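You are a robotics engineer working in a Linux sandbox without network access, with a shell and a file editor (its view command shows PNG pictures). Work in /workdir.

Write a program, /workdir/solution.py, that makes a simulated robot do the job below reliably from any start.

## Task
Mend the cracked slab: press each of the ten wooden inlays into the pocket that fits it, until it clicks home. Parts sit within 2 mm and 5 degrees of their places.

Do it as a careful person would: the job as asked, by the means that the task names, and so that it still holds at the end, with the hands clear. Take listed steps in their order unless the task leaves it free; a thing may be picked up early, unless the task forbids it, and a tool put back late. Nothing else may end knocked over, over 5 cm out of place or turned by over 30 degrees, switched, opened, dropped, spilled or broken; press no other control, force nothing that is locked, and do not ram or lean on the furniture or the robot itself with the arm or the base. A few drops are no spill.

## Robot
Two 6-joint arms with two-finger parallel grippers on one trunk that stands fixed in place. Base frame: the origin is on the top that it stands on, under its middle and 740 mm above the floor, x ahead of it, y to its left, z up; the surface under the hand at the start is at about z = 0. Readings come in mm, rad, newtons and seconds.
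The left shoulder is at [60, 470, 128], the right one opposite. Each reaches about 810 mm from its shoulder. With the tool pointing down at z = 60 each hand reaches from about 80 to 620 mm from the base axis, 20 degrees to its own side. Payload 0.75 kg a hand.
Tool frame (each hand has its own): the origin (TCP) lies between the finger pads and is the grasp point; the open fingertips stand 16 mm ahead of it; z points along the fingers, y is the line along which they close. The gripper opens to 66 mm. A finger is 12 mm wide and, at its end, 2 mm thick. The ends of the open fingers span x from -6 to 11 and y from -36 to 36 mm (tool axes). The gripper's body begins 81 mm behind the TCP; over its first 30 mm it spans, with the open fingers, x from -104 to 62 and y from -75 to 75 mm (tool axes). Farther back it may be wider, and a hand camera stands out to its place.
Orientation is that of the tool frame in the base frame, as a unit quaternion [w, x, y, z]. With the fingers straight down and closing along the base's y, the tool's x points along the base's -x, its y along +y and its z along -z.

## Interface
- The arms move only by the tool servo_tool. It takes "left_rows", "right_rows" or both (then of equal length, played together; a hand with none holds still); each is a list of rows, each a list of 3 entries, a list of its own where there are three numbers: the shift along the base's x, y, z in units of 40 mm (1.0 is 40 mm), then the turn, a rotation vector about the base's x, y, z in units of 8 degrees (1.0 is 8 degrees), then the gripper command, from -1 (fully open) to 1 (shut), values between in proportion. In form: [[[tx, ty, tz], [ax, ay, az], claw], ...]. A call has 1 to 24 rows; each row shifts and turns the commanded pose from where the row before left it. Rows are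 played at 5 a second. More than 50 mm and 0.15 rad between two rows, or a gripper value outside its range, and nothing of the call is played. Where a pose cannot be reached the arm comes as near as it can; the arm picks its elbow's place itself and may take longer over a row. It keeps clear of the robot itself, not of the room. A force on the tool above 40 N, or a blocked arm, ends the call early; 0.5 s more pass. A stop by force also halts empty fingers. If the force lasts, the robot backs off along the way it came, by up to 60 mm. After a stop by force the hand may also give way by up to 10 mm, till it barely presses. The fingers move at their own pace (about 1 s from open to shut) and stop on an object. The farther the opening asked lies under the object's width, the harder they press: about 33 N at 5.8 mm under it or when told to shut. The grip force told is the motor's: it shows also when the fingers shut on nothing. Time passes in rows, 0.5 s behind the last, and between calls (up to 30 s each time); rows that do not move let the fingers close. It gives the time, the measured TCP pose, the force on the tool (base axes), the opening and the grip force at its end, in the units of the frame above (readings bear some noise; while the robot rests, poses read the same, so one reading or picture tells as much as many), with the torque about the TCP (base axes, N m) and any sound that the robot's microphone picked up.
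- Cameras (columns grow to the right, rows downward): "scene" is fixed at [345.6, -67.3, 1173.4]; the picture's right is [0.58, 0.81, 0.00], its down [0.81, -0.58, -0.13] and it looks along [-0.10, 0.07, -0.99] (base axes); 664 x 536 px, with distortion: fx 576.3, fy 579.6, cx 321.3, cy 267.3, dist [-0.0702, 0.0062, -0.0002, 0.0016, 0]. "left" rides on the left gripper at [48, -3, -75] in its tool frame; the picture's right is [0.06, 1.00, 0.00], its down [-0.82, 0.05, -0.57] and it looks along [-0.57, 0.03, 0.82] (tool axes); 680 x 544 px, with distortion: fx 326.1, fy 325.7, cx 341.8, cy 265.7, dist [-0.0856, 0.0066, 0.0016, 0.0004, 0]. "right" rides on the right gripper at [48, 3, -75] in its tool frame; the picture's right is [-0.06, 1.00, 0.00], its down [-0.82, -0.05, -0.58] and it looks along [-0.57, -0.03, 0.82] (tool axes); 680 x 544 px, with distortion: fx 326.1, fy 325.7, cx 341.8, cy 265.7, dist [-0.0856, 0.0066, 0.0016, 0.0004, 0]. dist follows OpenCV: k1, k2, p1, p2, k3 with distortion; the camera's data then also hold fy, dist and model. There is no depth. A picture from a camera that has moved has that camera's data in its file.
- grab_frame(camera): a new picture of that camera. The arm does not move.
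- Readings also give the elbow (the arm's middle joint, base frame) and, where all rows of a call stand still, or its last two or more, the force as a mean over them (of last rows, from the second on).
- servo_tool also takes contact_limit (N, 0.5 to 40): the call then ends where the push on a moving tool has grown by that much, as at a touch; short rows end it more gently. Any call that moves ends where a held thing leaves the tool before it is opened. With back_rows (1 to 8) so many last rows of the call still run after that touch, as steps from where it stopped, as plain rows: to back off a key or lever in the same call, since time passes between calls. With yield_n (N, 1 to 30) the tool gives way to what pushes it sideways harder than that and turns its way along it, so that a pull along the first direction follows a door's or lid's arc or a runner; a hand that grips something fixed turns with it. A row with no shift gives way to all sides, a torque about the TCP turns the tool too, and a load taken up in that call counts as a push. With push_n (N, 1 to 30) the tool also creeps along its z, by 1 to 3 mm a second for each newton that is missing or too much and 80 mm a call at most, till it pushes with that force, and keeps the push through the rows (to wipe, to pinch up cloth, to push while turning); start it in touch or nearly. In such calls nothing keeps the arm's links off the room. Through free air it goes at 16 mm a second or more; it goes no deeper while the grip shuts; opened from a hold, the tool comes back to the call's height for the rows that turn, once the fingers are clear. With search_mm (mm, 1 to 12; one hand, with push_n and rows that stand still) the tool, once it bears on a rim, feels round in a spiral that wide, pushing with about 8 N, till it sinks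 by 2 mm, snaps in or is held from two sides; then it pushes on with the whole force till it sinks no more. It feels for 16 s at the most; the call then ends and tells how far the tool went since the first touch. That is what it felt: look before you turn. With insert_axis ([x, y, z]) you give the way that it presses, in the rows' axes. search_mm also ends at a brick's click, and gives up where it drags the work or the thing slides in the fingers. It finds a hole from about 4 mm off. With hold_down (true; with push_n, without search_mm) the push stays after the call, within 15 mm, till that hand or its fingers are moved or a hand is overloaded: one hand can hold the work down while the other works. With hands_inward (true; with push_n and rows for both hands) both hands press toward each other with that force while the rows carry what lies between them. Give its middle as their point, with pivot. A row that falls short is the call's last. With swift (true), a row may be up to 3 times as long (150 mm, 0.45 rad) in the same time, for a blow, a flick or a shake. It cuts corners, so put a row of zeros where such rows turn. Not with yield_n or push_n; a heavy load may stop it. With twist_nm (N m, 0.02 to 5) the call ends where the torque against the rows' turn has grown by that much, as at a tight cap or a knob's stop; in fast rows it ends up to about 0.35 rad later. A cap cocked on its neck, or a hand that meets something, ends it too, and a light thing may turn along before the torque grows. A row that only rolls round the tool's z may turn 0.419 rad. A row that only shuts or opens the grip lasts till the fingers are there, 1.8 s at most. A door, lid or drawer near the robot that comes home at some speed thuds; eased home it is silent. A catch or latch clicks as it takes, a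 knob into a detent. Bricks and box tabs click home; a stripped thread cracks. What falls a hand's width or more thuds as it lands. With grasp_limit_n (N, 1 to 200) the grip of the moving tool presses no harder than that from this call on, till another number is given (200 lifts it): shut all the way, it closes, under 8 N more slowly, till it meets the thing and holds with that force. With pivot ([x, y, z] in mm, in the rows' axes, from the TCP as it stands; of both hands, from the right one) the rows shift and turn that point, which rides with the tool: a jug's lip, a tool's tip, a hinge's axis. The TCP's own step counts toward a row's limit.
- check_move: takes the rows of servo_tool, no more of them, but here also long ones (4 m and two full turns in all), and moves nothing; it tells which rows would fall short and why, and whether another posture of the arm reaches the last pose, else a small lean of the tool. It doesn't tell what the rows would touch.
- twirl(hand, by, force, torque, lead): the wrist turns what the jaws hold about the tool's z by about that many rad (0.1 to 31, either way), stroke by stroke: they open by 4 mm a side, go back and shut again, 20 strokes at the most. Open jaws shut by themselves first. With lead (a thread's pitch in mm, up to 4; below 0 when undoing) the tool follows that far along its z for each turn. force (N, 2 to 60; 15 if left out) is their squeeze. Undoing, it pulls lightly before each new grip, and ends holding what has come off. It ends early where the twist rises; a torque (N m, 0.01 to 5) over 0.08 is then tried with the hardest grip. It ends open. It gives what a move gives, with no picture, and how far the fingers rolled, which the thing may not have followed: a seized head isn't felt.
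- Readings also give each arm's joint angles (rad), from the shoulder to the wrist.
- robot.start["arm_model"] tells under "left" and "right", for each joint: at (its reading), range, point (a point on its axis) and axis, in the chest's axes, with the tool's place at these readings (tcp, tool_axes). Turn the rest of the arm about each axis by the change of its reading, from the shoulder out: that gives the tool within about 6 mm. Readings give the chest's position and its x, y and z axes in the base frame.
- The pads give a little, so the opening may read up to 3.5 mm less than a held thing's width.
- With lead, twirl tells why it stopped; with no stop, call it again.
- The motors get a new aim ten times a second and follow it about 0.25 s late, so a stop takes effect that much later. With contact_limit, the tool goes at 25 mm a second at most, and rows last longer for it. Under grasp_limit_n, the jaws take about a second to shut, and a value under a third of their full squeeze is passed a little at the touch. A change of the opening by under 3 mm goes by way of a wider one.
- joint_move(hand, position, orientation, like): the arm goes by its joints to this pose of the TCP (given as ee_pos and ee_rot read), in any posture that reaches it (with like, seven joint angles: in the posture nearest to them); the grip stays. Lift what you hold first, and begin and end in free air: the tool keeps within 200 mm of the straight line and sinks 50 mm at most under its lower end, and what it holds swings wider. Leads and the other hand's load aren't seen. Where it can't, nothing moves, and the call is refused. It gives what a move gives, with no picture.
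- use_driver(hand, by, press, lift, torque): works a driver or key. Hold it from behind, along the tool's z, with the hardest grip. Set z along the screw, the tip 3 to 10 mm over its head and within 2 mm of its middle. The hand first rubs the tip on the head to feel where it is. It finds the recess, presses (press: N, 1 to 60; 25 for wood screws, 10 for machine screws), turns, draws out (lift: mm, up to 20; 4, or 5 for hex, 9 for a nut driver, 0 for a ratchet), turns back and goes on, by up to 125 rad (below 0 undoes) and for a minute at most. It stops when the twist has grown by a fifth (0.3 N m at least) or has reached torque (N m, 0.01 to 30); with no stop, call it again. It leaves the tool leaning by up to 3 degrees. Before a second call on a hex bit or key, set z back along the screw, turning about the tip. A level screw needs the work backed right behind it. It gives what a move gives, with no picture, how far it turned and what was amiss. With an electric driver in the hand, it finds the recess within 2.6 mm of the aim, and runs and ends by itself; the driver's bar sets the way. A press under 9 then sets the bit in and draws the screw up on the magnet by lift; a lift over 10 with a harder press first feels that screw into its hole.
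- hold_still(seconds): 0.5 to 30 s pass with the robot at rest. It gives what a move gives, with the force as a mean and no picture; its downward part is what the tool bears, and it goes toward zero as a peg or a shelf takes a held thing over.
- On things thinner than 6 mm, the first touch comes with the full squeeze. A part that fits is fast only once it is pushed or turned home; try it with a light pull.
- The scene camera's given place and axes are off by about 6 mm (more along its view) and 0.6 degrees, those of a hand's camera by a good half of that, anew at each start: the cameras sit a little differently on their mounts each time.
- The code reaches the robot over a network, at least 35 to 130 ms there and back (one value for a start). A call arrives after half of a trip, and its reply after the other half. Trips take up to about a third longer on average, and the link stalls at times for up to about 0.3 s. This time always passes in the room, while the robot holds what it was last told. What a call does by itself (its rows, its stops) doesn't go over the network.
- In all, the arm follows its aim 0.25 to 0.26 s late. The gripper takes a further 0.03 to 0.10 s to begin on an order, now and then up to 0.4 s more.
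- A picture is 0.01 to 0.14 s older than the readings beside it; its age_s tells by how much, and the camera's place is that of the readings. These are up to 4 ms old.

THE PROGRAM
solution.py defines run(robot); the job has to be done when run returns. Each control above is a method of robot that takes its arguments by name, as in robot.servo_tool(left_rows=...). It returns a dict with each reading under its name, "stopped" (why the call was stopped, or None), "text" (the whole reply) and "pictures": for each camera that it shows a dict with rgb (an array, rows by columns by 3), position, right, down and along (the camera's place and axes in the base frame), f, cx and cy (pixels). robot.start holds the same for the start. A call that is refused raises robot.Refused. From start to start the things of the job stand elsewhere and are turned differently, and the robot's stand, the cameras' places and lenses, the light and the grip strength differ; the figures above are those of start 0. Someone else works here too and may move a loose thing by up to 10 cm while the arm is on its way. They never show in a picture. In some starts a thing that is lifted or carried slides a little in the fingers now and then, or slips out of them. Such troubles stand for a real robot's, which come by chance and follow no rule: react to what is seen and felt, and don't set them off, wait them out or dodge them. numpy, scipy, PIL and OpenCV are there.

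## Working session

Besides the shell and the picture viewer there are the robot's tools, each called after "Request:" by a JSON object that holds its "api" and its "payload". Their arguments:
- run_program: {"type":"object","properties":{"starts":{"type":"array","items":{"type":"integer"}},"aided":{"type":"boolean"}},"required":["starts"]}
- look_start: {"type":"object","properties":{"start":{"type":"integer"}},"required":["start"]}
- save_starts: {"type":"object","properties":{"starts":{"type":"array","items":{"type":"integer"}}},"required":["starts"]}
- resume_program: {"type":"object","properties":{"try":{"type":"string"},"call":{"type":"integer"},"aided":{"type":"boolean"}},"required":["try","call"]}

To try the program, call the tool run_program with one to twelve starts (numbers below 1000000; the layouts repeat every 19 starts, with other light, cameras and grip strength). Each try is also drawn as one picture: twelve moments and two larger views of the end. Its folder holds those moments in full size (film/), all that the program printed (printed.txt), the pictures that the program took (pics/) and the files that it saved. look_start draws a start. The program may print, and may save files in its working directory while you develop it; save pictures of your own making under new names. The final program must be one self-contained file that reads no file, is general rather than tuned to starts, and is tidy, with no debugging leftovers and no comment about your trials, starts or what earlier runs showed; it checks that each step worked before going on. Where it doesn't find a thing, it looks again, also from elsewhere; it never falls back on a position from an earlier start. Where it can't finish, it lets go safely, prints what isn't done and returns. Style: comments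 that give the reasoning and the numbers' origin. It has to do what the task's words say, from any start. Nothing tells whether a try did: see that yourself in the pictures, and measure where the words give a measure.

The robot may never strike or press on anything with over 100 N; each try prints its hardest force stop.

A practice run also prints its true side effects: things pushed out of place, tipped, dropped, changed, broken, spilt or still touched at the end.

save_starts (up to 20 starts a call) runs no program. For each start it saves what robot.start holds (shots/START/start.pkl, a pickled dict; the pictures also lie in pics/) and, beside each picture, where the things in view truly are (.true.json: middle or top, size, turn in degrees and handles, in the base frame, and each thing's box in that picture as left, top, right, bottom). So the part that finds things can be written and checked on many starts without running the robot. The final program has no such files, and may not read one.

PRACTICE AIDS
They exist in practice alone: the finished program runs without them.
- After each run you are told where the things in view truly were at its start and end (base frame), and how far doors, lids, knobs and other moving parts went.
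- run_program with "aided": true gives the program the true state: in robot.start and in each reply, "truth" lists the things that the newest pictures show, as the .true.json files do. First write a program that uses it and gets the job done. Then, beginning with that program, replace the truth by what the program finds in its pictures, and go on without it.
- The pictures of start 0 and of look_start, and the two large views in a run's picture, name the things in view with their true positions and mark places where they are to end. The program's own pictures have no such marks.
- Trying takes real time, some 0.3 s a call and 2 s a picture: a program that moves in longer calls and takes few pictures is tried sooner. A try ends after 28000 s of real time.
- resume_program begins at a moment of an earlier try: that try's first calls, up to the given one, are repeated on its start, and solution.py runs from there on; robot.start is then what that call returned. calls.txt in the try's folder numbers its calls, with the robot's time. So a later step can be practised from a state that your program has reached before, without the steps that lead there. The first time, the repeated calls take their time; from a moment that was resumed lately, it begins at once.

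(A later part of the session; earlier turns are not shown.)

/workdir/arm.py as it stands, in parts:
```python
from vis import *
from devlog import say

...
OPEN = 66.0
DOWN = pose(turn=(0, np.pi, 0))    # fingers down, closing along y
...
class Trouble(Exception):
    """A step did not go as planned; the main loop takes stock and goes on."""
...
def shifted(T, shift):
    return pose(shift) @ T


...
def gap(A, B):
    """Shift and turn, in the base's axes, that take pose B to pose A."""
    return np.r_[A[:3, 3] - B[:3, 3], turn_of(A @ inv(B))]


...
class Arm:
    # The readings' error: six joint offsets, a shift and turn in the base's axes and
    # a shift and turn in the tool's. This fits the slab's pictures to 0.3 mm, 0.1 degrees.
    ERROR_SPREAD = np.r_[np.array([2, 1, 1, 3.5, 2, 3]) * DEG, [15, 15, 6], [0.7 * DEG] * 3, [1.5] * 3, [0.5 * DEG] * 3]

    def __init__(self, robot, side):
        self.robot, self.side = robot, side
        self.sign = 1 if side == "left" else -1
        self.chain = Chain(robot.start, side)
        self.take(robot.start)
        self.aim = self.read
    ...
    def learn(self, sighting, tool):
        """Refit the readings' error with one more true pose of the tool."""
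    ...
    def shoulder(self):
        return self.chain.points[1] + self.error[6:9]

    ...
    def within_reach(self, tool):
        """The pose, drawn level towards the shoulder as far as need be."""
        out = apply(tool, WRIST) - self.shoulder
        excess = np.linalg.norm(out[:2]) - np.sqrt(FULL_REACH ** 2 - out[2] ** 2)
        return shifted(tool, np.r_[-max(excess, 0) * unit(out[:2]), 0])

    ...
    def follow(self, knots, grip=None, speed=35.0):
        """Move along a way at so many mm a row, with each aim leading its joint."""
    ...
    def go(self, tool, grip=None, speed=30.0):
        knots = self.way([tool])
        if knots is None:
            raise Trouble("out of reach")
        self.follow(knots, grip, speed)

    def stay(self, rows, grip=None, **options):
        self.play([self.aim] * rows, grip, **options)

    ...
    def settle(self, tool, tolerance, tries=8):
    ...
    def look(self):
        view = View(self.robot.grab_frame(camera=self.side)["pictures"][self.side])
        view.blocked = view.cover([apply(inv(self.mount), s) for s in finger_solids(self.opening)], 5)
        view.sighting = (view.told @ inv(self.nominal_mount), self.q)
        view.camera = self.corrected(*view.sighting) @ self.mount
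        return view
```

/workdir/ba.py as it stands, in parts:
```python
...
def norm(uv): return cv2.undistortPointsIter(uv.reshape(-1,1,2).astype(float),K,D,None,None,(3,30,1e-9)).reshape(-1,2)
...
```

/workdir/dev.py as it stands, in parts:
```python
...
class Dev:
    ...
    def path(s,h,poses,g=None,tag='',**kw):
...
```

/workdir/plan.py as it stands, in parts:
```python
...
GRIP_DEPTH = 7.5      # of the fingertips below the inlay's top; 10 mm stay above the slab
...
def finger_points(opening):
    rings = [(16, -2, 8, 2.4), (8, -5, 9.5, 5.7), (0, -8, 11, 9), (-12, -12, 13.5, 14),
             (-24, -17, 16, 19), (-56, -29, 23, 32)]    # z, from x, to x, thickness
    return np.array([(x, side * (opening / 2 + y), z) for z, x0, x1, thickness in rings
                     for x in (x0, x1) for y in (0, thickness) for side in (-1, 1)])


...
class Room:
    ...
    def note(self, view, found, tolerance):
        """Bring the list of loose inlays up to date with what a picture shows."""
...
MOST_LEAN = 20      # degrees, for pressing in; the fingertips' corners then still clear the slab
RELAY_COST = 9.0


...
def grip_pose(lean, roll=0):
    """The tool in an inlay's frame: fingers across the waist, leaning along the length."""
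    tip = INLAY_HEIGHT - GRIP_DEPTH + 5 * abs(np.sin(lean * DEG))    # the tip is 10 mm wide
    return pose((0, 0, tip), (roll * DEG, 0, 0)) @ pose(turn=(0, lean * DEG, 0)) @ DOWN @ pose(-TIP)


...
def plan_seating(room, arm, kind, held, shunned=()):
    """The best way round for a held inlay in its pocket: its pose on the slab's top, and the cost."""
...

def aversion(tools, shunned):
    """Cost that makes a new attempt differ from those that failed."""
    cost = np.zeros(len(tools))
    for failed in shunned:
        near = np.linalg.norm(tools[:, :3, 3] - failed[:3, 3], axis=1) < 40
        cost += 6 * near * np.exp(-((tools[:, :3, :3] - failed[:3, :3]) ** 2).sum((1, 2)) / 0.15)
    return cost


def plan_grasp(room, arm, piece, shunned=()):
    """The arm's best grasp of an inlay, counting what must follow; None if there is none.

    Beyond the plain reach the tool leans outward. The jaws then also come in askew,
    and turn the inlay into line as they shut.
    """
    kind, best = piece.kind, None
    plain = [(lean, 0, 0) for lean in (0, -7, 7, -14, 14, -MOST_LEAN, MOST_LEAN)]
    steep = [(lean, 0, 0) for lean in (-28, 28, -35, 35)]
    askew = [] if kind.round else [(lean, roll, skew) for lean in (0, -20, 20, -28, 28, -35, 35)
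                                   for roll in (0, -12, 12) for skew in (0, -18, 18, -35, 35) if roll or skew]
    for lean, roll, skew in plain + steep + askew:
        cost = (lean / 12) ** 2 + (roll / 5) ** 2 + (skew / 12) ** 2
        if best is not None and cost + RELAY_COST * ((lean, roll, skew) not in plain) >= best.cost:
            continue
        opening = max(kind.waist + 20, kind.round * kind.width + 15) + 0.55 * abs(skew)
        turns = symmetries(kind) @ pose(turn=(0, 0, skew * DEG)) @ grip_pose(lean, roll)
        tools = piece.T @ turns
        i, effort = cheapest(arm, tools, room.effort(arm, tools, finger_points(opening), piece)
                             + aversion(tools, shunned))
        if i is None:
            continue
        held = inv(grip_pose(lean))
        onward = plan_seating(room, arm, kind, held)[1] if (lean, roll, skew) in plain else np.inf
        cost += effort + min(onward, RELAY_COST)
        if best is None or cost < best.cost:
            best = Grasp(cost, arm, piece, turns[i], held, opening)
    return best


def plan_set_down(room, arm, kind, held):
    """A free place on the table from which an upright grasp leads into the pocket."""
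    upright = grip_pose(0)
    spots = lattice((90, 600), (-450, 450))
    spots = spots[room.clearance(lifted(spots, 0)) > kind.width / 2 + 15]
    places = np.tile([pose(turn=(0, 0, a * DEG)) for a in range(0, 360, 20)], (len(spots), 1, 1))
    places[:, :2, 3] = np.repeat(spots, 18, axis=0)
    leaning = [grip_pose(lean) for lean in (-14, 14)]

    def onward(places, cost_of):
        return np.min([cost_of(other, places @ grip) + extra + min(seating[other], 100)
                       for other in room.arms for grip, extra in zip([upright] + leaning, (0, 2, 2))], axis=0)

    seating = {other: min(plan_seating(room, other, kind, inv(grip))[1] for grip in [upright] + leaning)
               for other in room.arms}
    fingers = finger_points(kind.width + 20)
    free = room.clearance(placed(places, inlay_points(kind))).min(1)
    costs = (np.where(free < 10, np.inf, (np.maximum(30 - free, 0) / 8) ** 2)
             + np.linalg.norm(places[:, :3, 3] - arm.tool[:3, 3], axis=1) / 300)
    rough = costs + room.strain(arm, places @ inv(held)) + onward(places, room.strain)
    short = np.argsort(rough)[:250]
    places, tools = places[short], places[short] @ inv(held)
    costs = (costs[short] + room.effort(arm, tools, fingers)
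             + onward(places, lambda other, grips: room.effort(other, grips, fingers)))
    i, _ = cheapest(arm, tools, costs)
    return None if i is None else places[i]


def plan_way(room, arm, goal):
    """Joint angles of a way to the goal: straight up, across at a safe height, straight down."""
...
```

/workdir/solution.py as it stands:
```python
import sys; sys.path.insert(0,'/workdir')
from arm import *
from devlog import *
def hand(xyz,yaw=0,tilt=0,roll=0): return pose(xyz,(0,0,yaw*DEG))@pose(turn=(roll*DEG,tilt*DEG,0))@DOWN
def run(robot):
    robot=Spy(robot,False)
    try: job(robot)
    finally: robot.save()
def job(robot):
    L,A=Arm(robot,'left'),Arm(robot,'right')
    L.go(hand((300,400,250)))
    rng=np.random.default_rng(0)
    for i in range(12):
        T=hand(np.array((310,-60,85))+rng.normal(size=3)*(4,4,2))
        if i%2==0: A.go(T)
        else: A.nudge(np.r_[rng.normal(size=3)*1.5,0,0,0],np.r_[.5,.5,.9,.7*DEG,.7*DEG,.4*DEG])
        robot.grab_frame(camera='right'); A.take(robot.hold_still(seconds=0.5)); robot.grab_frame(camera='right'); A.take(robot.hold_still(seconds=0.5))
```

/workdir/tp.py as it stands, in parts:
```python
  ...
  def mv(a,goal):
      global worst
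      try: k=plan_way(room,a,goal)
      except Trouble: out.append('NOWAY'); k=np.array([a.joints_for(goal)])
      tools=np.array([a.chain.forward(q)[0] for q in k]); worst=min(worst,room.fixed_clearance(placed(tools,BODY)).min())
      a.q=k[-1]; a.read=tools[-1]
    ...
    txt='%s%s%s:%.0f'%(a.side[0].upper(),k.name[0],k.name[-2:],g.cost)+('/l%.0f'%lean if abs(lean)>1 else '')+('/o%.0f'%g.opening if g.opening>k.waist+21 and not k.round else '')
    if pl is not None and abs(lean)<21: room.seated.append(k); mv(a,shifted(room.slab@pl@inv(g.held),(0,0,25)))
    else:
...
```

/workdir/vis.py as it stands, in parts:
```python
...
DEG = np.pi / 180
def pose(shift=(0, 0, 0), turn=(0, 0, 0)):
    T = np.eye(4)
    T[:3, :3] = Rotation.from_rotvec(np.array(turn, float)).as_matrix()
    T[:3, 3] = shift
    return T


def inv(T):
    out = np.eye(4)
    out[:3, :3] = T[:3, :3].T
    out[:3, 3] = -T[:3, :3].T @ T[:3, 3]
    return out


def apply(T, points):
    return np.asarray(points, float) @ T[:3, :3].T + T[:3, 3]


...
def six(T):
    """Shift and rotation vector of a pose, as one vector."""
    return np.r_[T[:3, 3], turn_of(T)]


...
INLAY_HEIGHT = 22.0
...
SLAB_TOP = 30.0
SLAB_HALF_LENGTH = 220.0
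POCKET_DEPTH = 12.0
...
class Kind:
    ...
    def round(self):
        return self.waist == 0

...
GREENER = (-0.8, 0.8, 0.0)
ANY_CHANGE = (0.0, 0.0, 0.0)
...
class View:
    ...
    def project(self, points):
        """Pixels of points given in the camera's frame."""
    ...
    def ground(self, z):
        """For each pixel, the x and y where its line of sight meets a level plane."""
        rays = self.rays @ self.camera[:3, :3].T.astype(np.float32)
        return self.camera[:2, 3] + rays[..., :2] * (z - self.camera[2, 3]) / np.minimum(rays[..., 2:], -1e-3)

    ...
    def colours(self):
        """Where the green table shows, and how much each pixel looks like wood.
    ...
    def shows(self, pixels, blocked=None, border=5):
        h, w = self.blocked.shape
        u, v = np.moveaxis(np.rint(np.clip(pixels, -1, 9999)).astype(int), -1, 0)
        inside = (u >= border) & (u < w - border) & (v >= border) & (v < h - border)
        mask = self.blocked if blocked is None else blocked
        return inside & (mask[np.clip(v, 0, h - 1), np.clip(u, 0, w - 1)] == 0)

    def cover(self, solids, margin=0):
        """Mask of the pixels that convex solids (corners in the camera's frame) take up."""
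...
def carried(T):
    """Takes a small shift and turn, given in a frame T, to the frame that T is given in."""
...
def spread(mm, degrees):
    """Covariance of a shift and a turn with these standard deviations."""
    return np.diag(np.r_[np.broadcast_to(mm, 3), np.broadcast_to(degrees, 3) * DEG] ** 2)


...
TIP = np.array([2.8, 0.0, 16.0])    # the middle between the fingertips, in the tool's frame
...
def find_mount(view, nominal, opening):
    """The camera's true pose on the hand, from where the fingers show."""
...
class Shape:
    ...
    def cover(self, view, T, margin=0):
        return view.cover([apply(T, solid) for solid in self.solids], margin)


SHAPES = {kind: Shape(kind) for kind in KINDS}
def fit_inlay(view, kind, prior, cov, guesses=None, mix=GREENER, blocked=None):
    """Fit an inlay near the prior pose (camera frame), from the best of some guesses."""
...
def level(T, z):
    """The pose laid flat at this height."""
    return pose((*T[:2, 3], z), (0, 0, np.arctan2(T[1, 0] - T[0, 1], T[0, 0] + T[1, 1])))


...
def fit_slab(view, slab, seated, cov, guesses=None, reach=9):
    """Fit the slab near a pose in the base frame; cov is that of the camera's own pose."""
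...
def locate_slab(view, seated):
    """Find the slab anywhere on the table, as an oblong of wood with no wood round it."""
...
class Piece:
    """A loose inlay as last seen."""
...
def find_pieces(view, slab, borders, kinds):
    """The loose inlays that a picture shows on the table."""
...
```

```bash
cd /workdir && python - <<'E'
s=open('plan.py').read()
s=s.replace('''def aversion(''','''def seating_cost(room, arm, kind):
    """What it costs this arm to seat an inlay that it has grasped well."""
    return min(plan_seating(room, arm, kind, inv(grip_pose(lean)))[1] + (lean / 12) ** 2 for lean in (0, -14, 14))


def relay_cost(room, kind):
    """What it costs to set an inlay down and let the better placed arm seat it."""
    return 9 + min(seating_cost(room, arm, kind) for arm in room.arms)


def aversion(''')
s=s.replace("RELAY_COST = 9.0\n","")
s=s.replace("kind, best = piece.kind, None","kind, best = piece.kind, None\n    relay = relay_cost(room, kind)").replace("RELAY_COST","relay")
s=s.replace('''    seating = {other: min(plan_seating(room, other, kind, inv(grip))[1] for grip in [upright] + leaning)
               for other in room.arms}
''','''    seating = {other: seating_cost(room, other, kind) for other in room.arms}
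''')
open('plan.py','w').write(s)
E
sed -i 's/if pl is not None and abs(lean)<21:/if c<relay_cost(room,k) and abs(lean)<21:/' tp.py; python tp.py
```

```text
0 12 4s gap46 Lb64:0 Lb80:0 Rb56:0 Rr22:0 Lb48:0 Rr30:1/l7 Rr16:3/l-20 Lb72:3/l14 Rb88:9>(162,-36) Lb88:0 Lb40:9>(162,36) Rb40:0
1 12 4s gap42 Lb64:0 Rr22:0 Rb56:0 Lb72:0 Lb48:0 Rr30:2/l14 Lb80:2/l14 Rr16:6/l-20 Rb88:9>(162,-36) Lb88:0 Lb40:9>(162,36) Rb40:0
2 14 4s gap46 Lb64:0 Lb80:0 Lr16:0 Lb72:0 Lb56:1/l7 Lb40:5/l14 Rb88:9>(187,-36) Lb88:0 Rb48:9>(211,-36) Lb48:0 Lr30:9>(187,36) Rr30:0 Rr22:16/l28>(527,-231) Rr22:0
3 12 4s gap42 Lb64:0 Lb80:0 Rr22:0 Rb56:1/l7 Rb48:2/l7 Rr16:2/l14 Lb72:3/l14 Rr30:5/l20 Rb88:9/l7>(162,-36) Lb88:0 Lb40:11/l14>(162,36) Rb40:0
4 15 5s gap10 Lb64:0 Rb56:0 Rr22:0 Lr16:6/l-20 Rb48:8/l7 Lb72:9>(211,36) Rb72:0 Lb40:9>(187,36) Rb40:0 Lr30:9>(187,36) Rr30:0 Rb88:16/l-20/o43>(211,-12) Lb88:0 Lb80:30/l-35/o40>(502,206) Lb80:0/l7
5 14 4s gap56 Lb64:0 Rb56:0 Rr22:0 Lb80:0/l7 Rb48:1/l7 Rr16:2/l14 Rb88:9>(211,-36) Lb88:0 Lb72:9>(187,36) Rb72:0 Lb40:9>(211,36) Rb40:0 Rr30:17/l-28>(527,-231) Rr30:0
6 13 4s gap53 Lb64:0 Rb48:0 Rb56:0 Rr22:0 Rr16:0 Rb80:0 Rr30:5/l20 Lb72:9>(162,36) Rb72:0 Lb40:9>(162,36) Rb40:0 Rb88:15/l-20>(162,-36) Lb88:0
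7 13 4s gap41 Lb64:0 Rb56:0 Rr22:0 Lb80:1/l7 Rr16:2/l14 Rb72:4/l20 Rb48:7/l-20 Rb88:9>(187,-36) Lb88:0 Lr30:9>(211,36) Rr30:0 Lb40:9/l7>(211,12) Rb40:0
8 12 4s gap30 Lb64:0 Lb80:0 Rr22:0 Rr30:0/l7 Lr16:1/l7 Rb56:1/l-14 Rb48:2/l7 Lb72:3/l14 Rb88:9>(114,-36) Lb88:0 Lb40:11/l14>(162,36) Rb40:0
9 14 5s gap28 Rb56:0 Rr30:0 Rr22:0 Rr16:1/l7 Lb80:2/l7 Rb48:2/l14 Rb88:9>(162,-36) Lb88:0 Lb72:9>(162,36) Rb72:0 Rb40:22/l-28/o38>(478,-158) Rb40:0 Lb64:33/l28/o50>(478,158) Lb64:0
10 13 4s gap66 Lb64:0 Rb56:0 Rb40:0 Rr22:0 Lb80:0/l7 Rb48:1/l7 Rr16:2/l14 Lr30:10/l7>(211,12) Rr30:0 Rb88:14/l14>(211,-12) Lb88:0 Lb72:15/l-20>(211,12) Rb72:0
11 15 7s gap44 Lb64:0 Rr22:0 Lb80:0/l7 Rr16:2/l14 Rb88:9>(211,-36) Lb88:0 Lb72:9>(162,36) Rb72:0 Lb40:9>(187,36) Rb40:0 Lr30:9>(211,36) Rr30:0 Rb56:27/l-28/o38>(527,-231) Rb56:0 Rb48:28
12 13 5s gap33 Lb64:0 Lb80:0 Lb72:0 Rr22:1/l7 Rb56:2/l7 Lb40:2/l14 Lr30:5/l20 Rb88:9>(162,-12) Lb88:0 Rb48:9>(162,-36) Lb48:0 Rr16:10/l-7>(162,-36) Lr16:0
13 13 5s gap33 Lb64:0 Lb80:0 Rb56:0 Rr22:0 Rb48:2/l7 Rr16:2/l14 Lb72:3/l14 Rb88:9>(162,-36) Lb88:0 Lb40:9>(114,36) Rb40:0 Lr30:9>(162,36) Rr30:0
14 14 5s gap33 Lb80:0 Rr22:0 Lb64:0/l7 Rb56:0/l7 Lb72:1/l7 Rr30:2/l-14 Rb88:9>(211,-36) Lb88:0 Rb48:9>(187,-36) Lb48:0 Lb40:10/l7>(162,36) Rb40:0 Rr16:10>(211,-36) Lr16:0/l7
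15 13 5s gap55 Lb64:0 Rb56:0 Rr22:0 Rr30:0 Rb48:0/l7 Lb80:1/l7 Rr16:2/l14 Lb40:9>(211,36) Rb40:0 Lb72:12/l14>(211,12) Rb72:0 Rb88:19/l28/o43>(211,-12) Lb88:0
16 13 4s gap58 Lb64:0 Lb80:0 Lb48:0 Rr22:0 Rb56:0/l7 Lb72:2/l14 Lr16:5/l-20 Rb88:9>(162,-36) Lb88:0 Lb40:9>(211,36) Rb40:0 Lr30:9>(187,36) Rr30:0
17 14 5s gap61 Lb64:0 Lb48:0 Rr22:0 Lb80:0/l7 Rb56:1/l-7 Lb72:1/l7 Rb88:9>(187,-36) Lb88:0 Lb40:9>(211,36) Rb40:0 Lr30:9>(187,36) Rr30:0 Rr16:10>(187,-36) Lr16:0/l7
18 12 4s gap23 Lb64:0 Lb80:0 Rb56:0 Rr22:0 Rb48:2/l7 Rr16:2/l14 Lb72:3/l14 Rb40:3/l7 Rb88:9>(114,-36) Lb88:0 Lr30:9>(162,36) Rr30:0
```

```bash
cd /workdir && cat > job.py <<'E'
from plan import *

# ---------------------------------------------------------------------------
# The job
# ---------------------------------------------------------------------------
# Misses of the tool that may remain (x, y, z in mm, then the turns). An inlay's
# chamfer and its play let it in from 1.3 mm off.
GRASP_TOLERANCE = np.r_[1.6, 1.6, 1.0, 1.5 * DEG, 1.5 * DEG, 2.5 * DEG]
U = np.r_[1, 1, 1, DEG, DEG, DEG]  # dev


def steps(limit, step):
    return np.arange(-int(limit / step), int(limit / step) + 1) * step


def poses_round(x=(0,), y=(0,), z=(0,), pitch=(0,), yaw=(0,)):
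    """Every combination of these shifts (mm) and turns (degrees)."""
    turns = np.array([pose(turn=(0, a * DEG, b * DEG)) for a in pitch for b in yaw])
    poses = np.repeat(turns[None], len(x) * len(y) * len(z), 0)
    poses[:, :, :3, 3] = np.array(list(itertools.product(x, y, z)))[:, None]
    return poses.reshape(-1, 4, 4)


class Job:
    def __init__(self, robot):
        self.robot = robot
        self.arms = [Arm(robot, side) for side in ("left", "right")]
        self.room = Room(self.arms)
        self.scene_camera = None
        self.parked = []
        self.shunned = []      # tool poses at which an attempt failed
        self.attempt = None

    # -- getting about

    def travel(self, arm, goal, grip=None):
        for other in self.arms:
            if other is not arm:
                self.park(other)
        if arm in self.parked:
            self.parked.remove(arm)
        arm.follow(plan_way(self.room, arm, goal), grip)

    def park(self, arm):
        """High in front of its shoulder an arm hides least of the table from the scene camera."""
        if arm not in self.parked:
            arm.follow(plan_way(self.room, arm, pose((*arm.shoulder[:2] + (230, 0), 260)) @ DOWN), speed=44)
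            self.parked.append(arm)

    # -- the whole table

    def find_slab(self, view):
        """Take the slab's place from a scene picture, and tell how far it has moved."""
        room = self.room
        view.camera = self.scene_camera
        fit = fit_slab(view, room.slab, room.seated, spread(3, (0.1, 0.1, 1)), reach=4)
        if fit.share < 0.6:
            fit = max(fit, locate_slab(view, room.seated), key=lambda fit: fit.count)
        say('  scene slab %.2f' % fit.share, gap(view.camera @ fit.T, room.slab) / U)
        if fit.share < 0.35:
            raise Trouble("the slab is not to be seen")
        # From over a metre away its distance is the least sure; it lies on the table.
        seen = view.camera @ fit.T
        sight = seen[:3, 3] - view.camera[:3, 3]
        before, room.slab = room.slab, level(shifted(seen, sight * (SLAB_TOP - seen[2, 3]) / sight[2]), SLAB_TOP)
        return np.linalg.norm(gap(room.slab, before) * (1, 1, 0, 0, 0, SLAB_HALF_LENGTH))

    def scene_view(self):
        return View(self.robot.grab_frame(camera="scene")["pictures"]["scene"])

    def take_bearings(self, view):
        """From here on all places are reckoned from the slab as this scene picture shows it."""
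        room = self.room
        fit = locate_slab(view, room.seated)
        room.slab = level(view.told @ fit.T, SLAB_TOP)
        self.scene_camera = view.camera = room.slab @ inv(fit.T)
        room.borders = np.percentile(view.ground(0)[view.colours[0]], (0.3, 99.7), axis=0)
        say('bearings %.2f' % fit.share, six(room.slab) / U, room.borders.ravel())

    def survey(self):
        for arm in self.arms:
            self.park(arm)
        view, room = self.scene_view(), self.room
        moved = self.find_slab(view)
        room.borders = np.percentile(view.ground(0)[view.colours[0]], (0.3, 99.7), axis=0)
        room.note(view, find_pieces(view, room.slab, room.borders, room.missing), 14)
        say('survey', [(p.kind.name, p.middle[:2].round().tolist(), round(p.likeness, 2)) for p in room.loose])
        return moved

    # -- the readings' error

    def sight(self, arm, view):
        """Learn the tool's true pose from a picture of the slab."""
        slab = self.room.slab
        prior = inv(view.camera) @ slab
        # Unmeasured, the camera is up to 9 degrees and 30 mm off; one sighting halves that.
        across, roll, depth = (16, 9, 12) if not arm.sightings else (8, 6, 6) if len(arm.sightings) < 3 else (4, 0, 0)
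        distance = (SLAB_TOP - view.camera[2, 3]) / view.camera[2, 2]
        swings = np.array([pose(np.array([b, -a, 0]) * distance / 2, (a / 2, b / 2, 0))
                           for a, b in itertools.product(steps(across, 1.3) * DEG, repeat=2)])
        guesses = swings[:, None] @ poses_round(z=steps(depth, 12), yaw=steps(roll, 3)) @ prior
        fit = fit_slab(view, slab, self.room.seated, spread(15, 4), guesses.reshape(-1, 4, 4), 16)
        say('  sight', arm.side, '%.2f %d' % (fit.share, fit.count), gap(slab @ inv(fit.T), view.camera) / U)
        if fit.share > 0.7 and fit.count > 250:
            arm.learn(view.sighting, slab @ inv(fit.T) @ inv(arm.mount))

    def calibrate(self, arm):
        """Look at the slab's nearer half with the hand turned and leant in different ways."""
        arm.sightings, arm.error = [], np.zeros(18)
        slab = self.room.slab
        end = np.sign(slab[:2, 1] @ (arm.shoulder - slab[:3, 3])[:2])
        # Along the slab (mm); the hand's turn, lean and roll (degrees); the camera's distance (mm).
        looks = [(110, 0, 0, 0, 250), (130, -80, 0, 0, 210), (150, 0, 15, 15, 200), (90, 100, -10, 0, 200),
                 (140, 30, 0, 0, 280), (160, -40, 0, -10, 240), (120, 60, 10, 0, 230)]
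        for along, yaw, lean, roll, distance in looks:
            if len(arm.sightings) < 4:
                tool = pose(turn=(0, 0, arm.sign * yaw * DEG)) @ pose(turn=(arm.sign * roll * DEG, lean * DEG, 0)) @ DOWN
                tool = shifted(tool, apply(slab, (0, end * along, 0)) - apply(tool @ arm.mount, (0, 0, distance)))
                self.travel(arm, arm.within_reach(tool))
                self.sight(arm, arm.look())
        return len(arm.sightings) >= 3

    def prepare(self):
        pictures = self.robot.start["pictures"]
        self.take_bearings(View(pictures["scene"]))
        for arm in self.arms:
            fit = find_mount(View(pictures[arm.side]), arm.nominal_mount, arm.opening)
            arm.mount = inv(fit.T)
            say('mount %.2f' % fit.share, six(inv(arm.nominal_mount) @ arm.mount) / U)
        for _ in range(3):
            measured = all(self.calibrate(arm) for arm in self.arms)
            # The measures hold only if the slab has lain still meanwhile.
            if self.survey() < 3 and measured:
                return True
            self.take_bearings(self.scene_view())
        return False

    # -- picking up

    def fit_standing(self, view, kind, T, reach):
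        prior = inv(view.camera) @ T
        guesses = prior @ poses_round(steps(reach, 2), steps(reach, 2), yaw=(0,) if kind.round else (-4, 0, 4))
        return fit_inlay(view, kind, prior, spread((6, 6, 3), (1, 1, 6)), guesses)

    def examine(self, arm, piece):
        """Look at an inlay from above: is it still there, and of the kind that it seemed?"""
        room, view = self.room, arm.look()
        found = [p for p in find_pieces(view, room.slab, room.borders, room.missing) if p.sharp]
        room.note(view, found, 0)
        near = [p for p in room.loose if np.linalg.norm(p.middle - piece.middle) < 25]
        if not near:
            raise Trouble(f"the {piece.kind.name} is no longer there")
        seen = near[0]
        fit = self.fit_standing(view, seen.kind, seen.T, 2 if seen in found else 12)
        say('  examine', seen.kind.name, seen in found, '%.2f %.2f %d' % (seen.likeness, fit.share, fit.count),
            gap(view.camera @ fit.T, piece.T) / U)
        if fit.share < 0.6:
            raise Trouble(f"the {seen.kind.name} does not look as it should")
        seen.T, seen.sharp = upright(view.camera @ fit.T), True
        return seen

    def pick(self, grasp):
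        arm, room = grasp.arm, self.room
        self.attempt = grasp.piece.T @ grasp.tool
        self.travel(arm, arm.within_reach(shifted(self.attempt, (0, 0, 70))), OPEN)
        piece = self.examine(arm, grasp.piece)
        grasp = self.choose([piece], arm)
        if grasp is None or grasp.arm is not arm:
            return
        kind, self.attempt = piece.kind, piece.T @ grasp.tool
        above = arm.within_reach(shifted(self.attempt, (0, 0, 19)))
        grip = min(max(grasp.opening, kind.width + 16), OPEN)
        if np.linalg.norm(gap(above, arm.tool)[3:]) > 20 * DEG:
            self.travel(arm, above, grip)
        else:
            arm.go(above, grip)
        view = arm.look()
        fit = self.fit_standing(view, kind, piece.T, 4)
        say('  close %.2f %d' % (fit.share, fit.count), gap(view.camera @ fit.T, piece.T) / U, gap(arm.tool, above) / U)
        if fit.share < 0.6:
            raise Trouble(f"the {kind.name} has moved")
        piece.T = upright(view.camera @ fit.T)
        tool = piece.T @ grasp.tool
        arm.go(tool, grasp.opening, speed=8)
        arm.settle(tool, GRASP_TOLERANCE, 5)
        if np.abs(gap(tool, arm.tool)[:3]).max() > 3.5:
            raise Trouble(f"the fingers don't get round the {kind.name}")
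        arm.stay(1, grip=0)
        say('  shut', arm.opening, kind.waist or kind.width)
        if arm.opening < (kind.waist or kind.width) - 4:
            raise Trouble(f"the fingers missed the {kind.name}")
        room.loose.remove(piece)
        arm.held = Piece(kind, grasp.held, 1, True)
        arm.go(arm.within_reach(shifted(arm.tool, (0, 0, 22))), speed=10)
        self.fit_held(arm, arm.look(), GREENER)

    def fit_held(self, arm, view, mix):
        """Measure the inlay in the fingers; between the pads it can slide and swing."""
        kind = arm.held.kind
        prior = inv(arm.mount) @ arm.held.T
        pinch = pose((0, 0, INLAY_HEIGHT - GRIP_DEPTH / 2))
        guesses = prior @ pinch @ poses_round(x=steps(6, 1.5), z=steps(4.5, 1.5), pitch=steps(9, 3)) @ inv(pinch)
        cov = carried(pinch) @ spread((2, 0.7, 2), (1, 2.5, 2)) @ carried(pinch).T
        fit = fit_inlay(view, kind, prior, cov, guesses, mix)
        say('  held %.2f %d' % (fit.share, fit.count), six(inv(prior) @ fit.T) / U)
        if fit.share < 0.5:
            raise Trouble(f"the {kind.name} is not well in the fingers")
        arm.held.T = arm.mount @ fit.T

    # -- setting down and pressing in

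    def set_down(self, arm):
        room, held = self.room, arm.held
        place = plan_set_down(room, arm, held.kind, held.T)
        if place is None:
            raise Trouble(f"no room to set the {held.kind.name} down")
        tool = place @ inv(held.T)
        self.travel(arm, arm.within_reach(shifted(tool, (0, 0, 14))))
        arm.go(shifted(tool, (0, 0, -3)), speed=4)
        say('  set down', gap(arm.tool, tool) / U, arm.force)
        room.loose.append(Piece(held.kind, level(arm.tool @ held.T, 0), 1, True))
        self.let_go(arm)

    def let_go(self, arm):
        kind, arm.held = arm.held.kind, None
        arm.stay(1, grip=(kind.waist or kind.width) + 20)
        arm.go(arm.within_reach(shifted(arm.tool, (0, 0, 32))), speed=12)

    def fit_pocket(self, arm, view, kind, slab):
        """The slab's pose as this camera sees it, near one pocket."""
        room, pocket = self.room, pose((*kind.pocket, 0))
        if arm.held:
            view.blocked = view.blocked | SHAPES[kind].cover(view, inv(arm.mount) @ arm.held.T, 4)
        guesses = inv(view.camera) @ slab @ pocket @ poses_round(steps(9, 1.5), steps(9, 1.5), yaw=(-2, 0, 2)) @ inv(pocket)
        fit = fit_slab(view, slab, room.seated, spread(3, 1), guesses)
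        say('  slab %.2f %d' % (fit.share, fit.count), gap(view.camera @ fit.T @ pocket, slab @ pocket) / U)
        if fit.share < 0.5:
            raise Trouble("the slab is not where it was")
        return view.camera @ fit.T

    def seat(self, arm, place):
        room, kind = self.room, arm.held.kind
        slab = room.slab
        tolerance = np.r_[0.5, 0.5, 1.2, 0.8 * DEG, 0.8 * DEG, 180 * DEG if kind.round else 0.4 / (kind.length / 2)]
        tolerance[5] = min(tolerance[5], 3 * DEG)

        def tool_at(height):
            return slab @ pose((0, 0, height)) @ place @ inv(arm.held.T)

        def offset():
            return six(inv(slab @ place) @ arm.tool @ arm.held.T)

        def measure():
            view = arm.look()
            self.fit_held(arm, view, ANY_CHANGE)
            return self.fit_pocket(arm, view, kind, slab)

        self.attempt = tool_at(0)
        self.travel(arm, arm.within_reach(tool_at(24)))
        slab = measure()
        for trial in range(4):
            arm.go(tool_at(4), speed=8)
            if trial == 0:
                slab = measure()
            arm.settle(tool_at(3), tolerance)
            say('  hover', offset() / U)
            arm.go(tool_at(-8), speed=2.5)
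            say('  down', offset() / U, arm.force)
            if offset()[2] < -2.5:
                break
            slab = measure()
            say('  rim', offset() / U)
        else:
            raise Trouble(f"the {kind.name} does not go into its pocket")
        arm.heard_click = False
        arm.go(tool_at(-POCKET_DEPTH - 2), speed=3)
        for force in (12, 20, 30):
            if not arm.heard_click:
                arm.stay(6, push_n=force)
                say('  push', force, offset() / U, arm.force, arm.heard_click)
        self.let_go(arm)
        say('  released', offset_dev(arm, slab, place))
        if arm.heard_click:
            room.seated.append(kind)

    # -- the main loop

    def choose(self, pieces, busy):
        """The cheapest grasp; changing arms takes a little longer."""
        grasps = [plan_grasp(self.room, arm, piece, self.shunned) for piece in pieces for arm in self.arms]
        return min(filter(None, grasps), key=lambda grasp: grasp.cost + 1.5 * (grasp.arm is not busy), default=None)

    def deliver(self, arm):
        room, held = self.room, arm.held
        place, cost = plan_seating(room, arm, held.kind, held.T, self.shunned)
        tips = apply(inv(held.T), finger_points(0)[:8])
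        fit_to_seat = tips[:, 2].min() > 9 and abs(held.T[2, 2]) > np.cos((MOST_LEAN + 4) * DEG)
        say('deliver', held.kind.name, '%.1f' % cost, tips[:, 2].min().round(1))
        if fit_to_seat and cost < relay_cost(room, held.kind):
            self.seat(arm, place)
        else:
            self.set_down(arm)

    def step(self):
        room = self.room
        holding = [arm for arm in self.arms if arm.held]
        if holding:
            return self.deliver(holding[0])
        for piece in room.loose:
            if piece.kind in room.seated:
                piece.kind = min(room.missing, key=lambda kind: abs(kind.length - piece.kind.length))
                piece.sharp = False
        grasp = self.choose(room.loose, next((arm for arm in self.arms if arm not in self.parked), None))
        if grasp is None:
            raise Trouble("no inlay within reach")
        say('pick', grasp.piece.kind.name, grasp.arm.side, '%.1f' % grasp.cost, grasp.piece.middle[:2], 'call', self.robot.n)
        self.pick(grasp)

    def recover(self):
        if self.attempt is not None:
            self.shunned.append(self.attempt)
            self.attempt = None
        for arm in self.arms:
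            if arm.held and arm.opening < (arm.held.kind.waist or arm.held.kind.width) - 4:
                arm.held = None
            if not arm.held and arm not in self.parked:
                arm.stay(1, grip=max(arm.grip, 35))
        self.survey()

    def work(self):
        troubles = 0
        while self.room.missing and troubles < 8:
            try:
                checkpoint(self)  # dev
                self.step()
            except Trouble as trouble:
                print("Trouble:", trouble)
                troubles += 1
                self.recover()


def upright(T):
    """The pose stood upright; its height stays as this arm's camera measured it."""
    middle = pose((0, 0, INLAY_HEIGHT / 2))
    return level(T @ middle, (T @ middle)[2, 3]) @ inv(middle)


def offset_dev(arm, slab, place):
    return apply(inv(slab @ place) @ arm.tool, TIP)


def run(robot):
    job = Job(robot)
    if job.prepare():
        job.work()
    for arm in job.arms:
        job.park(arm)
    print("Not done:", [kind.name for kind in job.room.missing])
E
sed -i 's/^from devlog import say/from devlog import say, checkpoint/' arm.py
cat > devlog.py <<'E'
import pickle,time,numpy as np,copy,os,sys,zlib
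np.set_printoptions(precision=1,suppress=True,linewidth=200)
class Spy:
    """logs every call, appending to log.pkl"""
    def __init__(s,robot,n=0):
        s.r=robot; s.start=robot.start; s.Refused=robot.Refused; s.n=n; s.f=open('log.pkl','wb'); pickle.dump((n,'start',{},robot.start),s.f)
    def __getattr__(s,name):
        f=getattr(s.r,name)
        def call(**kw):
            r=f(**kw); s.n+=1
            pickle.dump((s.n,name,kw,r),s.f); s.f.flush()
            extra=[l for l in r['text'].split('\n') if l.startswith('heard') or 'short' in l or 'reach' in l]
            if extra or r['stopped']: print('    #%d'%s.n,r.get('clock'),r['stopped'] or '',extra)
            return r
        return call
def read_log(d):
    out=[]
    with open(d+'/log.pkl','rb') as f:
        while True:
            try: out.append(pickle.load(f))
            except EOFError: return out
def draw(v,*things,name=None,zoom=1):
    import cv2
    from vis import apply
    im=cv2.resize(v.rgb[...,::-1].astype('u1'),None,fx=zoom,fy=zoom,interpolation=cv2.INTER_CUBIC)
    for (T,e),c in zip(things,[(0,0,255),(255,255,0),(0,255,0),(255,0,255)]*3):
        px=v.project(apply(T,e.at))
        for p in px[v.shows(px)]: cv2.circle(im,(round((p[0]+.5)*zoom-.5),round((p[1]+.5)*zoom-.5)),0 if zoom<2 else 1,c,-1)
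    if name: cv2.imwrite(name,im)
    return im
def say(*a): print(*a,flush=True)
SAVE=True
def checkpoint(job):
    if not SAVE: return
    r=job.robot; job.robot=None
    for a in job.arms: a.robot=None
    with open('states.pkl','ab') as f: pickle.dump((r.n,pickle.dumps(job)),f)
    attach(job,r)
def attach(job,r):
    job.robot=r
    for a in job.arms: a.robot=r
def states(d):
    out={}
    with open(d+'/states.pkl','rb') as f:
        while True:
            try: n,b=pickle.load(f); out[n]=b
            except EOFError: return out
E
cat > dev_solution.py <<'E'
import sys; sys.path.insert(0,'/workdir')
import job, devlog
def run(robot):
    job.run(devlog.Spy(robot))
E
cp dev_solution.py solution.py
```

```text
(no output)
```

Request:
{"api": "run_program", "payload": {"starts": [0]}}

```text
start 0: the program ran to its end; ended at 457 s after 321 calls; force stops 1, the hardest at 40 N; side effects: none; picture: runs/014_start0/film.png
truly, at the start (base frame, mm): butterfly inlay middle [300.0, -306.0, 11.0], turned 79.0 degrees; butterfly inlay middle [375.0, 494.0, 11.0], turned -77.0 degrees; butterfly inlay middle [368.0, 394.0, 11.0], turned 138.0 degrees; butterfly inlay middle [163.0, 23.0, 11.0], turned 138.0 degrees; butterfly inlay middle [550.0, 137.0, 11.0], turned 86.0 degrees; butterfly inlay middle [240.0, -493.0, 11.0], turned -126.0 degrees; butterfly inlay middle [432.0, 291.0, 11.0], turned 178.0 degrees; round inlay middle [159.0, 89.0, 11.0], turned 60.0 degrees; round inlay middle [119.0, -188.0, 11.0], turned 9.0 degrees; round inlay middle [523.0, -78.0, 11.0], turned -71.0 degrees; cracked slab middle [318.0, 0.0, 15.0], turned -90.0 degrees
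truly, at the end (base frame, mm): butterfly inlay middle [324.0, 198.0, 30.0], turned -88.0 degrees; butterfly inlay middle [310.0, 142.0, 29.0], turned -88.0 degrees; butterfly inlay middle [319.0, 89.0, 29.0], turned 92.0 degrees; butterfly inlay middle [321.0, 37.0, 29.0], turned -88.0 degrees; butterfly inlay middle [338.0, -15.0, 29.0], turned 92.0 degrees; butterfly inlay middle [331.0, -67.0, 29.0], turned -88.0 degrees; butterfly inlay middle [331.0, -115.0, 30.0], turned -88.0 degrees; round inlay middle [339.0, -88.0, 41.0], turned -128.0 degrees; round inlay middle [290.0, -164.0, 29.0], turned 16.0 degrees; round inlay middle [388.0, 37.0, 30.0], turned -55.0 degrees
.1 -0.3] [-1.  -3.7 10.7]
  held 1.00 84 [ 0.  -0.  -0.1  0.1  0.3  0.1]
  slab 0.71 142 [-0.3  0.1 -0.4 -0.  -0.  -0. ]
  rim [-0.4 -0.9 -0.7 -0.4  0.4 -0.2]
      settled 6 [-0.1  0.1  1.   0.1  0.5 -0.5]
  hover [-0.3  0.1  2.   0.1  0.5  0.5]
  down [ 0.  -1.6 -2.7 -0.7  0.4 -0.1] [-0.8 -0.2  5.3]
  push 12 [-0.5 -1.5 -4.6 -0.7  0.5 -0.1] [-3.3 -3.5 13. ] False
    #274 396.0  ['heard: pop']
  push 20 [-0.9 -1.9 -5.6 -0.9  0.6 -0.1] [-4.3 -5.7 21.5] False
  push 30 [-0.8 -2.3 -6.4 -1.3  0.8 -0.2] [-7.1 -7.6 31. ] False
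  released [ 1.6  2.4 12.9]
pick butterfly 88 right 9.0 [ 278.  -306.7] call 277
  examine butterfly 88 True 0.92 0.98 238 [ 0.4 -0.2  1.3 -0.2 -0.  -1.7]
  close 0.92 316 [-0.4  0.6 -0.7  0.   0.3 -0.1] [-1.3 -0.2  0.6  0.2 -0.1  0.3]
      settled 0 [-0.7 -0.4  1.   0.1 -0.3 -0.2]
  shut 14.0 12.8
  held 0.98 152 [ 1.3 -0.   0.7 -0.1 -0.6 -0.5]
deliver butterfly 88 inf 13.8
  set down [ 1.6  0.2  0.2 -0.4 -0.2 -0.1] [ 2.3  1.3 12.6]
pick butterfly 88 left 0.0 [140.3 -36.5] call 289
  examine butterfly 88 True 0.92 0.94 324 [ 0.  -0.3 -1.6  0.5 -0.5  0.1]
  close 0.99 239 [0.1 0.2 0.7 1.2 0.7 0. ] [ 5.   2.3  1.8 -0.1  0.1  0.4]
      settled 1 [ 0.1  0.3  0.5 -0.1 -0.2  0.2]
  shut 13.9 12.8
  held 1.00 157 [-0.   0.   3.7 -0.1 -0.6  0.2]
deliver butterfly 88 0.0 10.8
  held 0.89 138 [ 0.3  0.  -0.2  0.1  0.1 -0. ]
  slab 0.98 208 [-1.1  6.7  0.  -0.1  0.3  1.1]
  held 0.89 139 [ 0.1 -0.5  0.1 -1.6 -0.2  0. ]
  slab 0.93 146 [ 0.4  0.1 -0.1 -0.2 -0.4 -0.1]
      settled 3 [ 0.4  0.1 -0.2  0.4 -0.3  0. ]
  hover [-0.6 -0.3  3.2 -0.4  0.3  0. ]
  down [ 0.2 -0.2 -5.8 -0.2 -0.1  0. ] [ 1.2 -0.1  2.5]
  push 12 [  0.1  -0.1 -10.1  -0.4  -0.3   0.1] [ 0.5  1.5 15.8] False
  push 20 [  0.1  -0.2 -10.1  -0.7  -0.5   0.1] [-4.2  3.7 21.7] False
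  push 30 [  0.2  -0.1 -10.1  -0.9  -0.8   0.1] [-5.1  7.1 32.1] False
  released [-2.9  3.9 15. ]
Trouble: no inlay within reach
  scene slab 0.82 [ 2.   6.  -4.1  0.2 -0.1  1. ]
survey []
Trouble: no inlay within reach
  scene slab 0.82 [-0.2  0.3 -3.9  0.   0.   0. ]
survey []
Trouble: no inlay within reach
  scene slab 0.82 [-0.2  0.3 -3.9  0.   0.   0. ]
survey []
Trouble: no inlay within reach
  scene slab 0.82 [-0.2  0.3 -4.   0.   0.  -0. ]
survey []
Trouble: no inlay within reach
  scene slab 0.82 [-0.1  0.3 -3.9  0.   0.   0. ]
survey []
Trouble: no inlay within reach
  scene slab 0.82 [-0.2  0.3 -4.   0.   0.  -0. ]
survey []
Not done: ['butterfly 40', 'butterfly 88', 'round 30', 'round 16']
```

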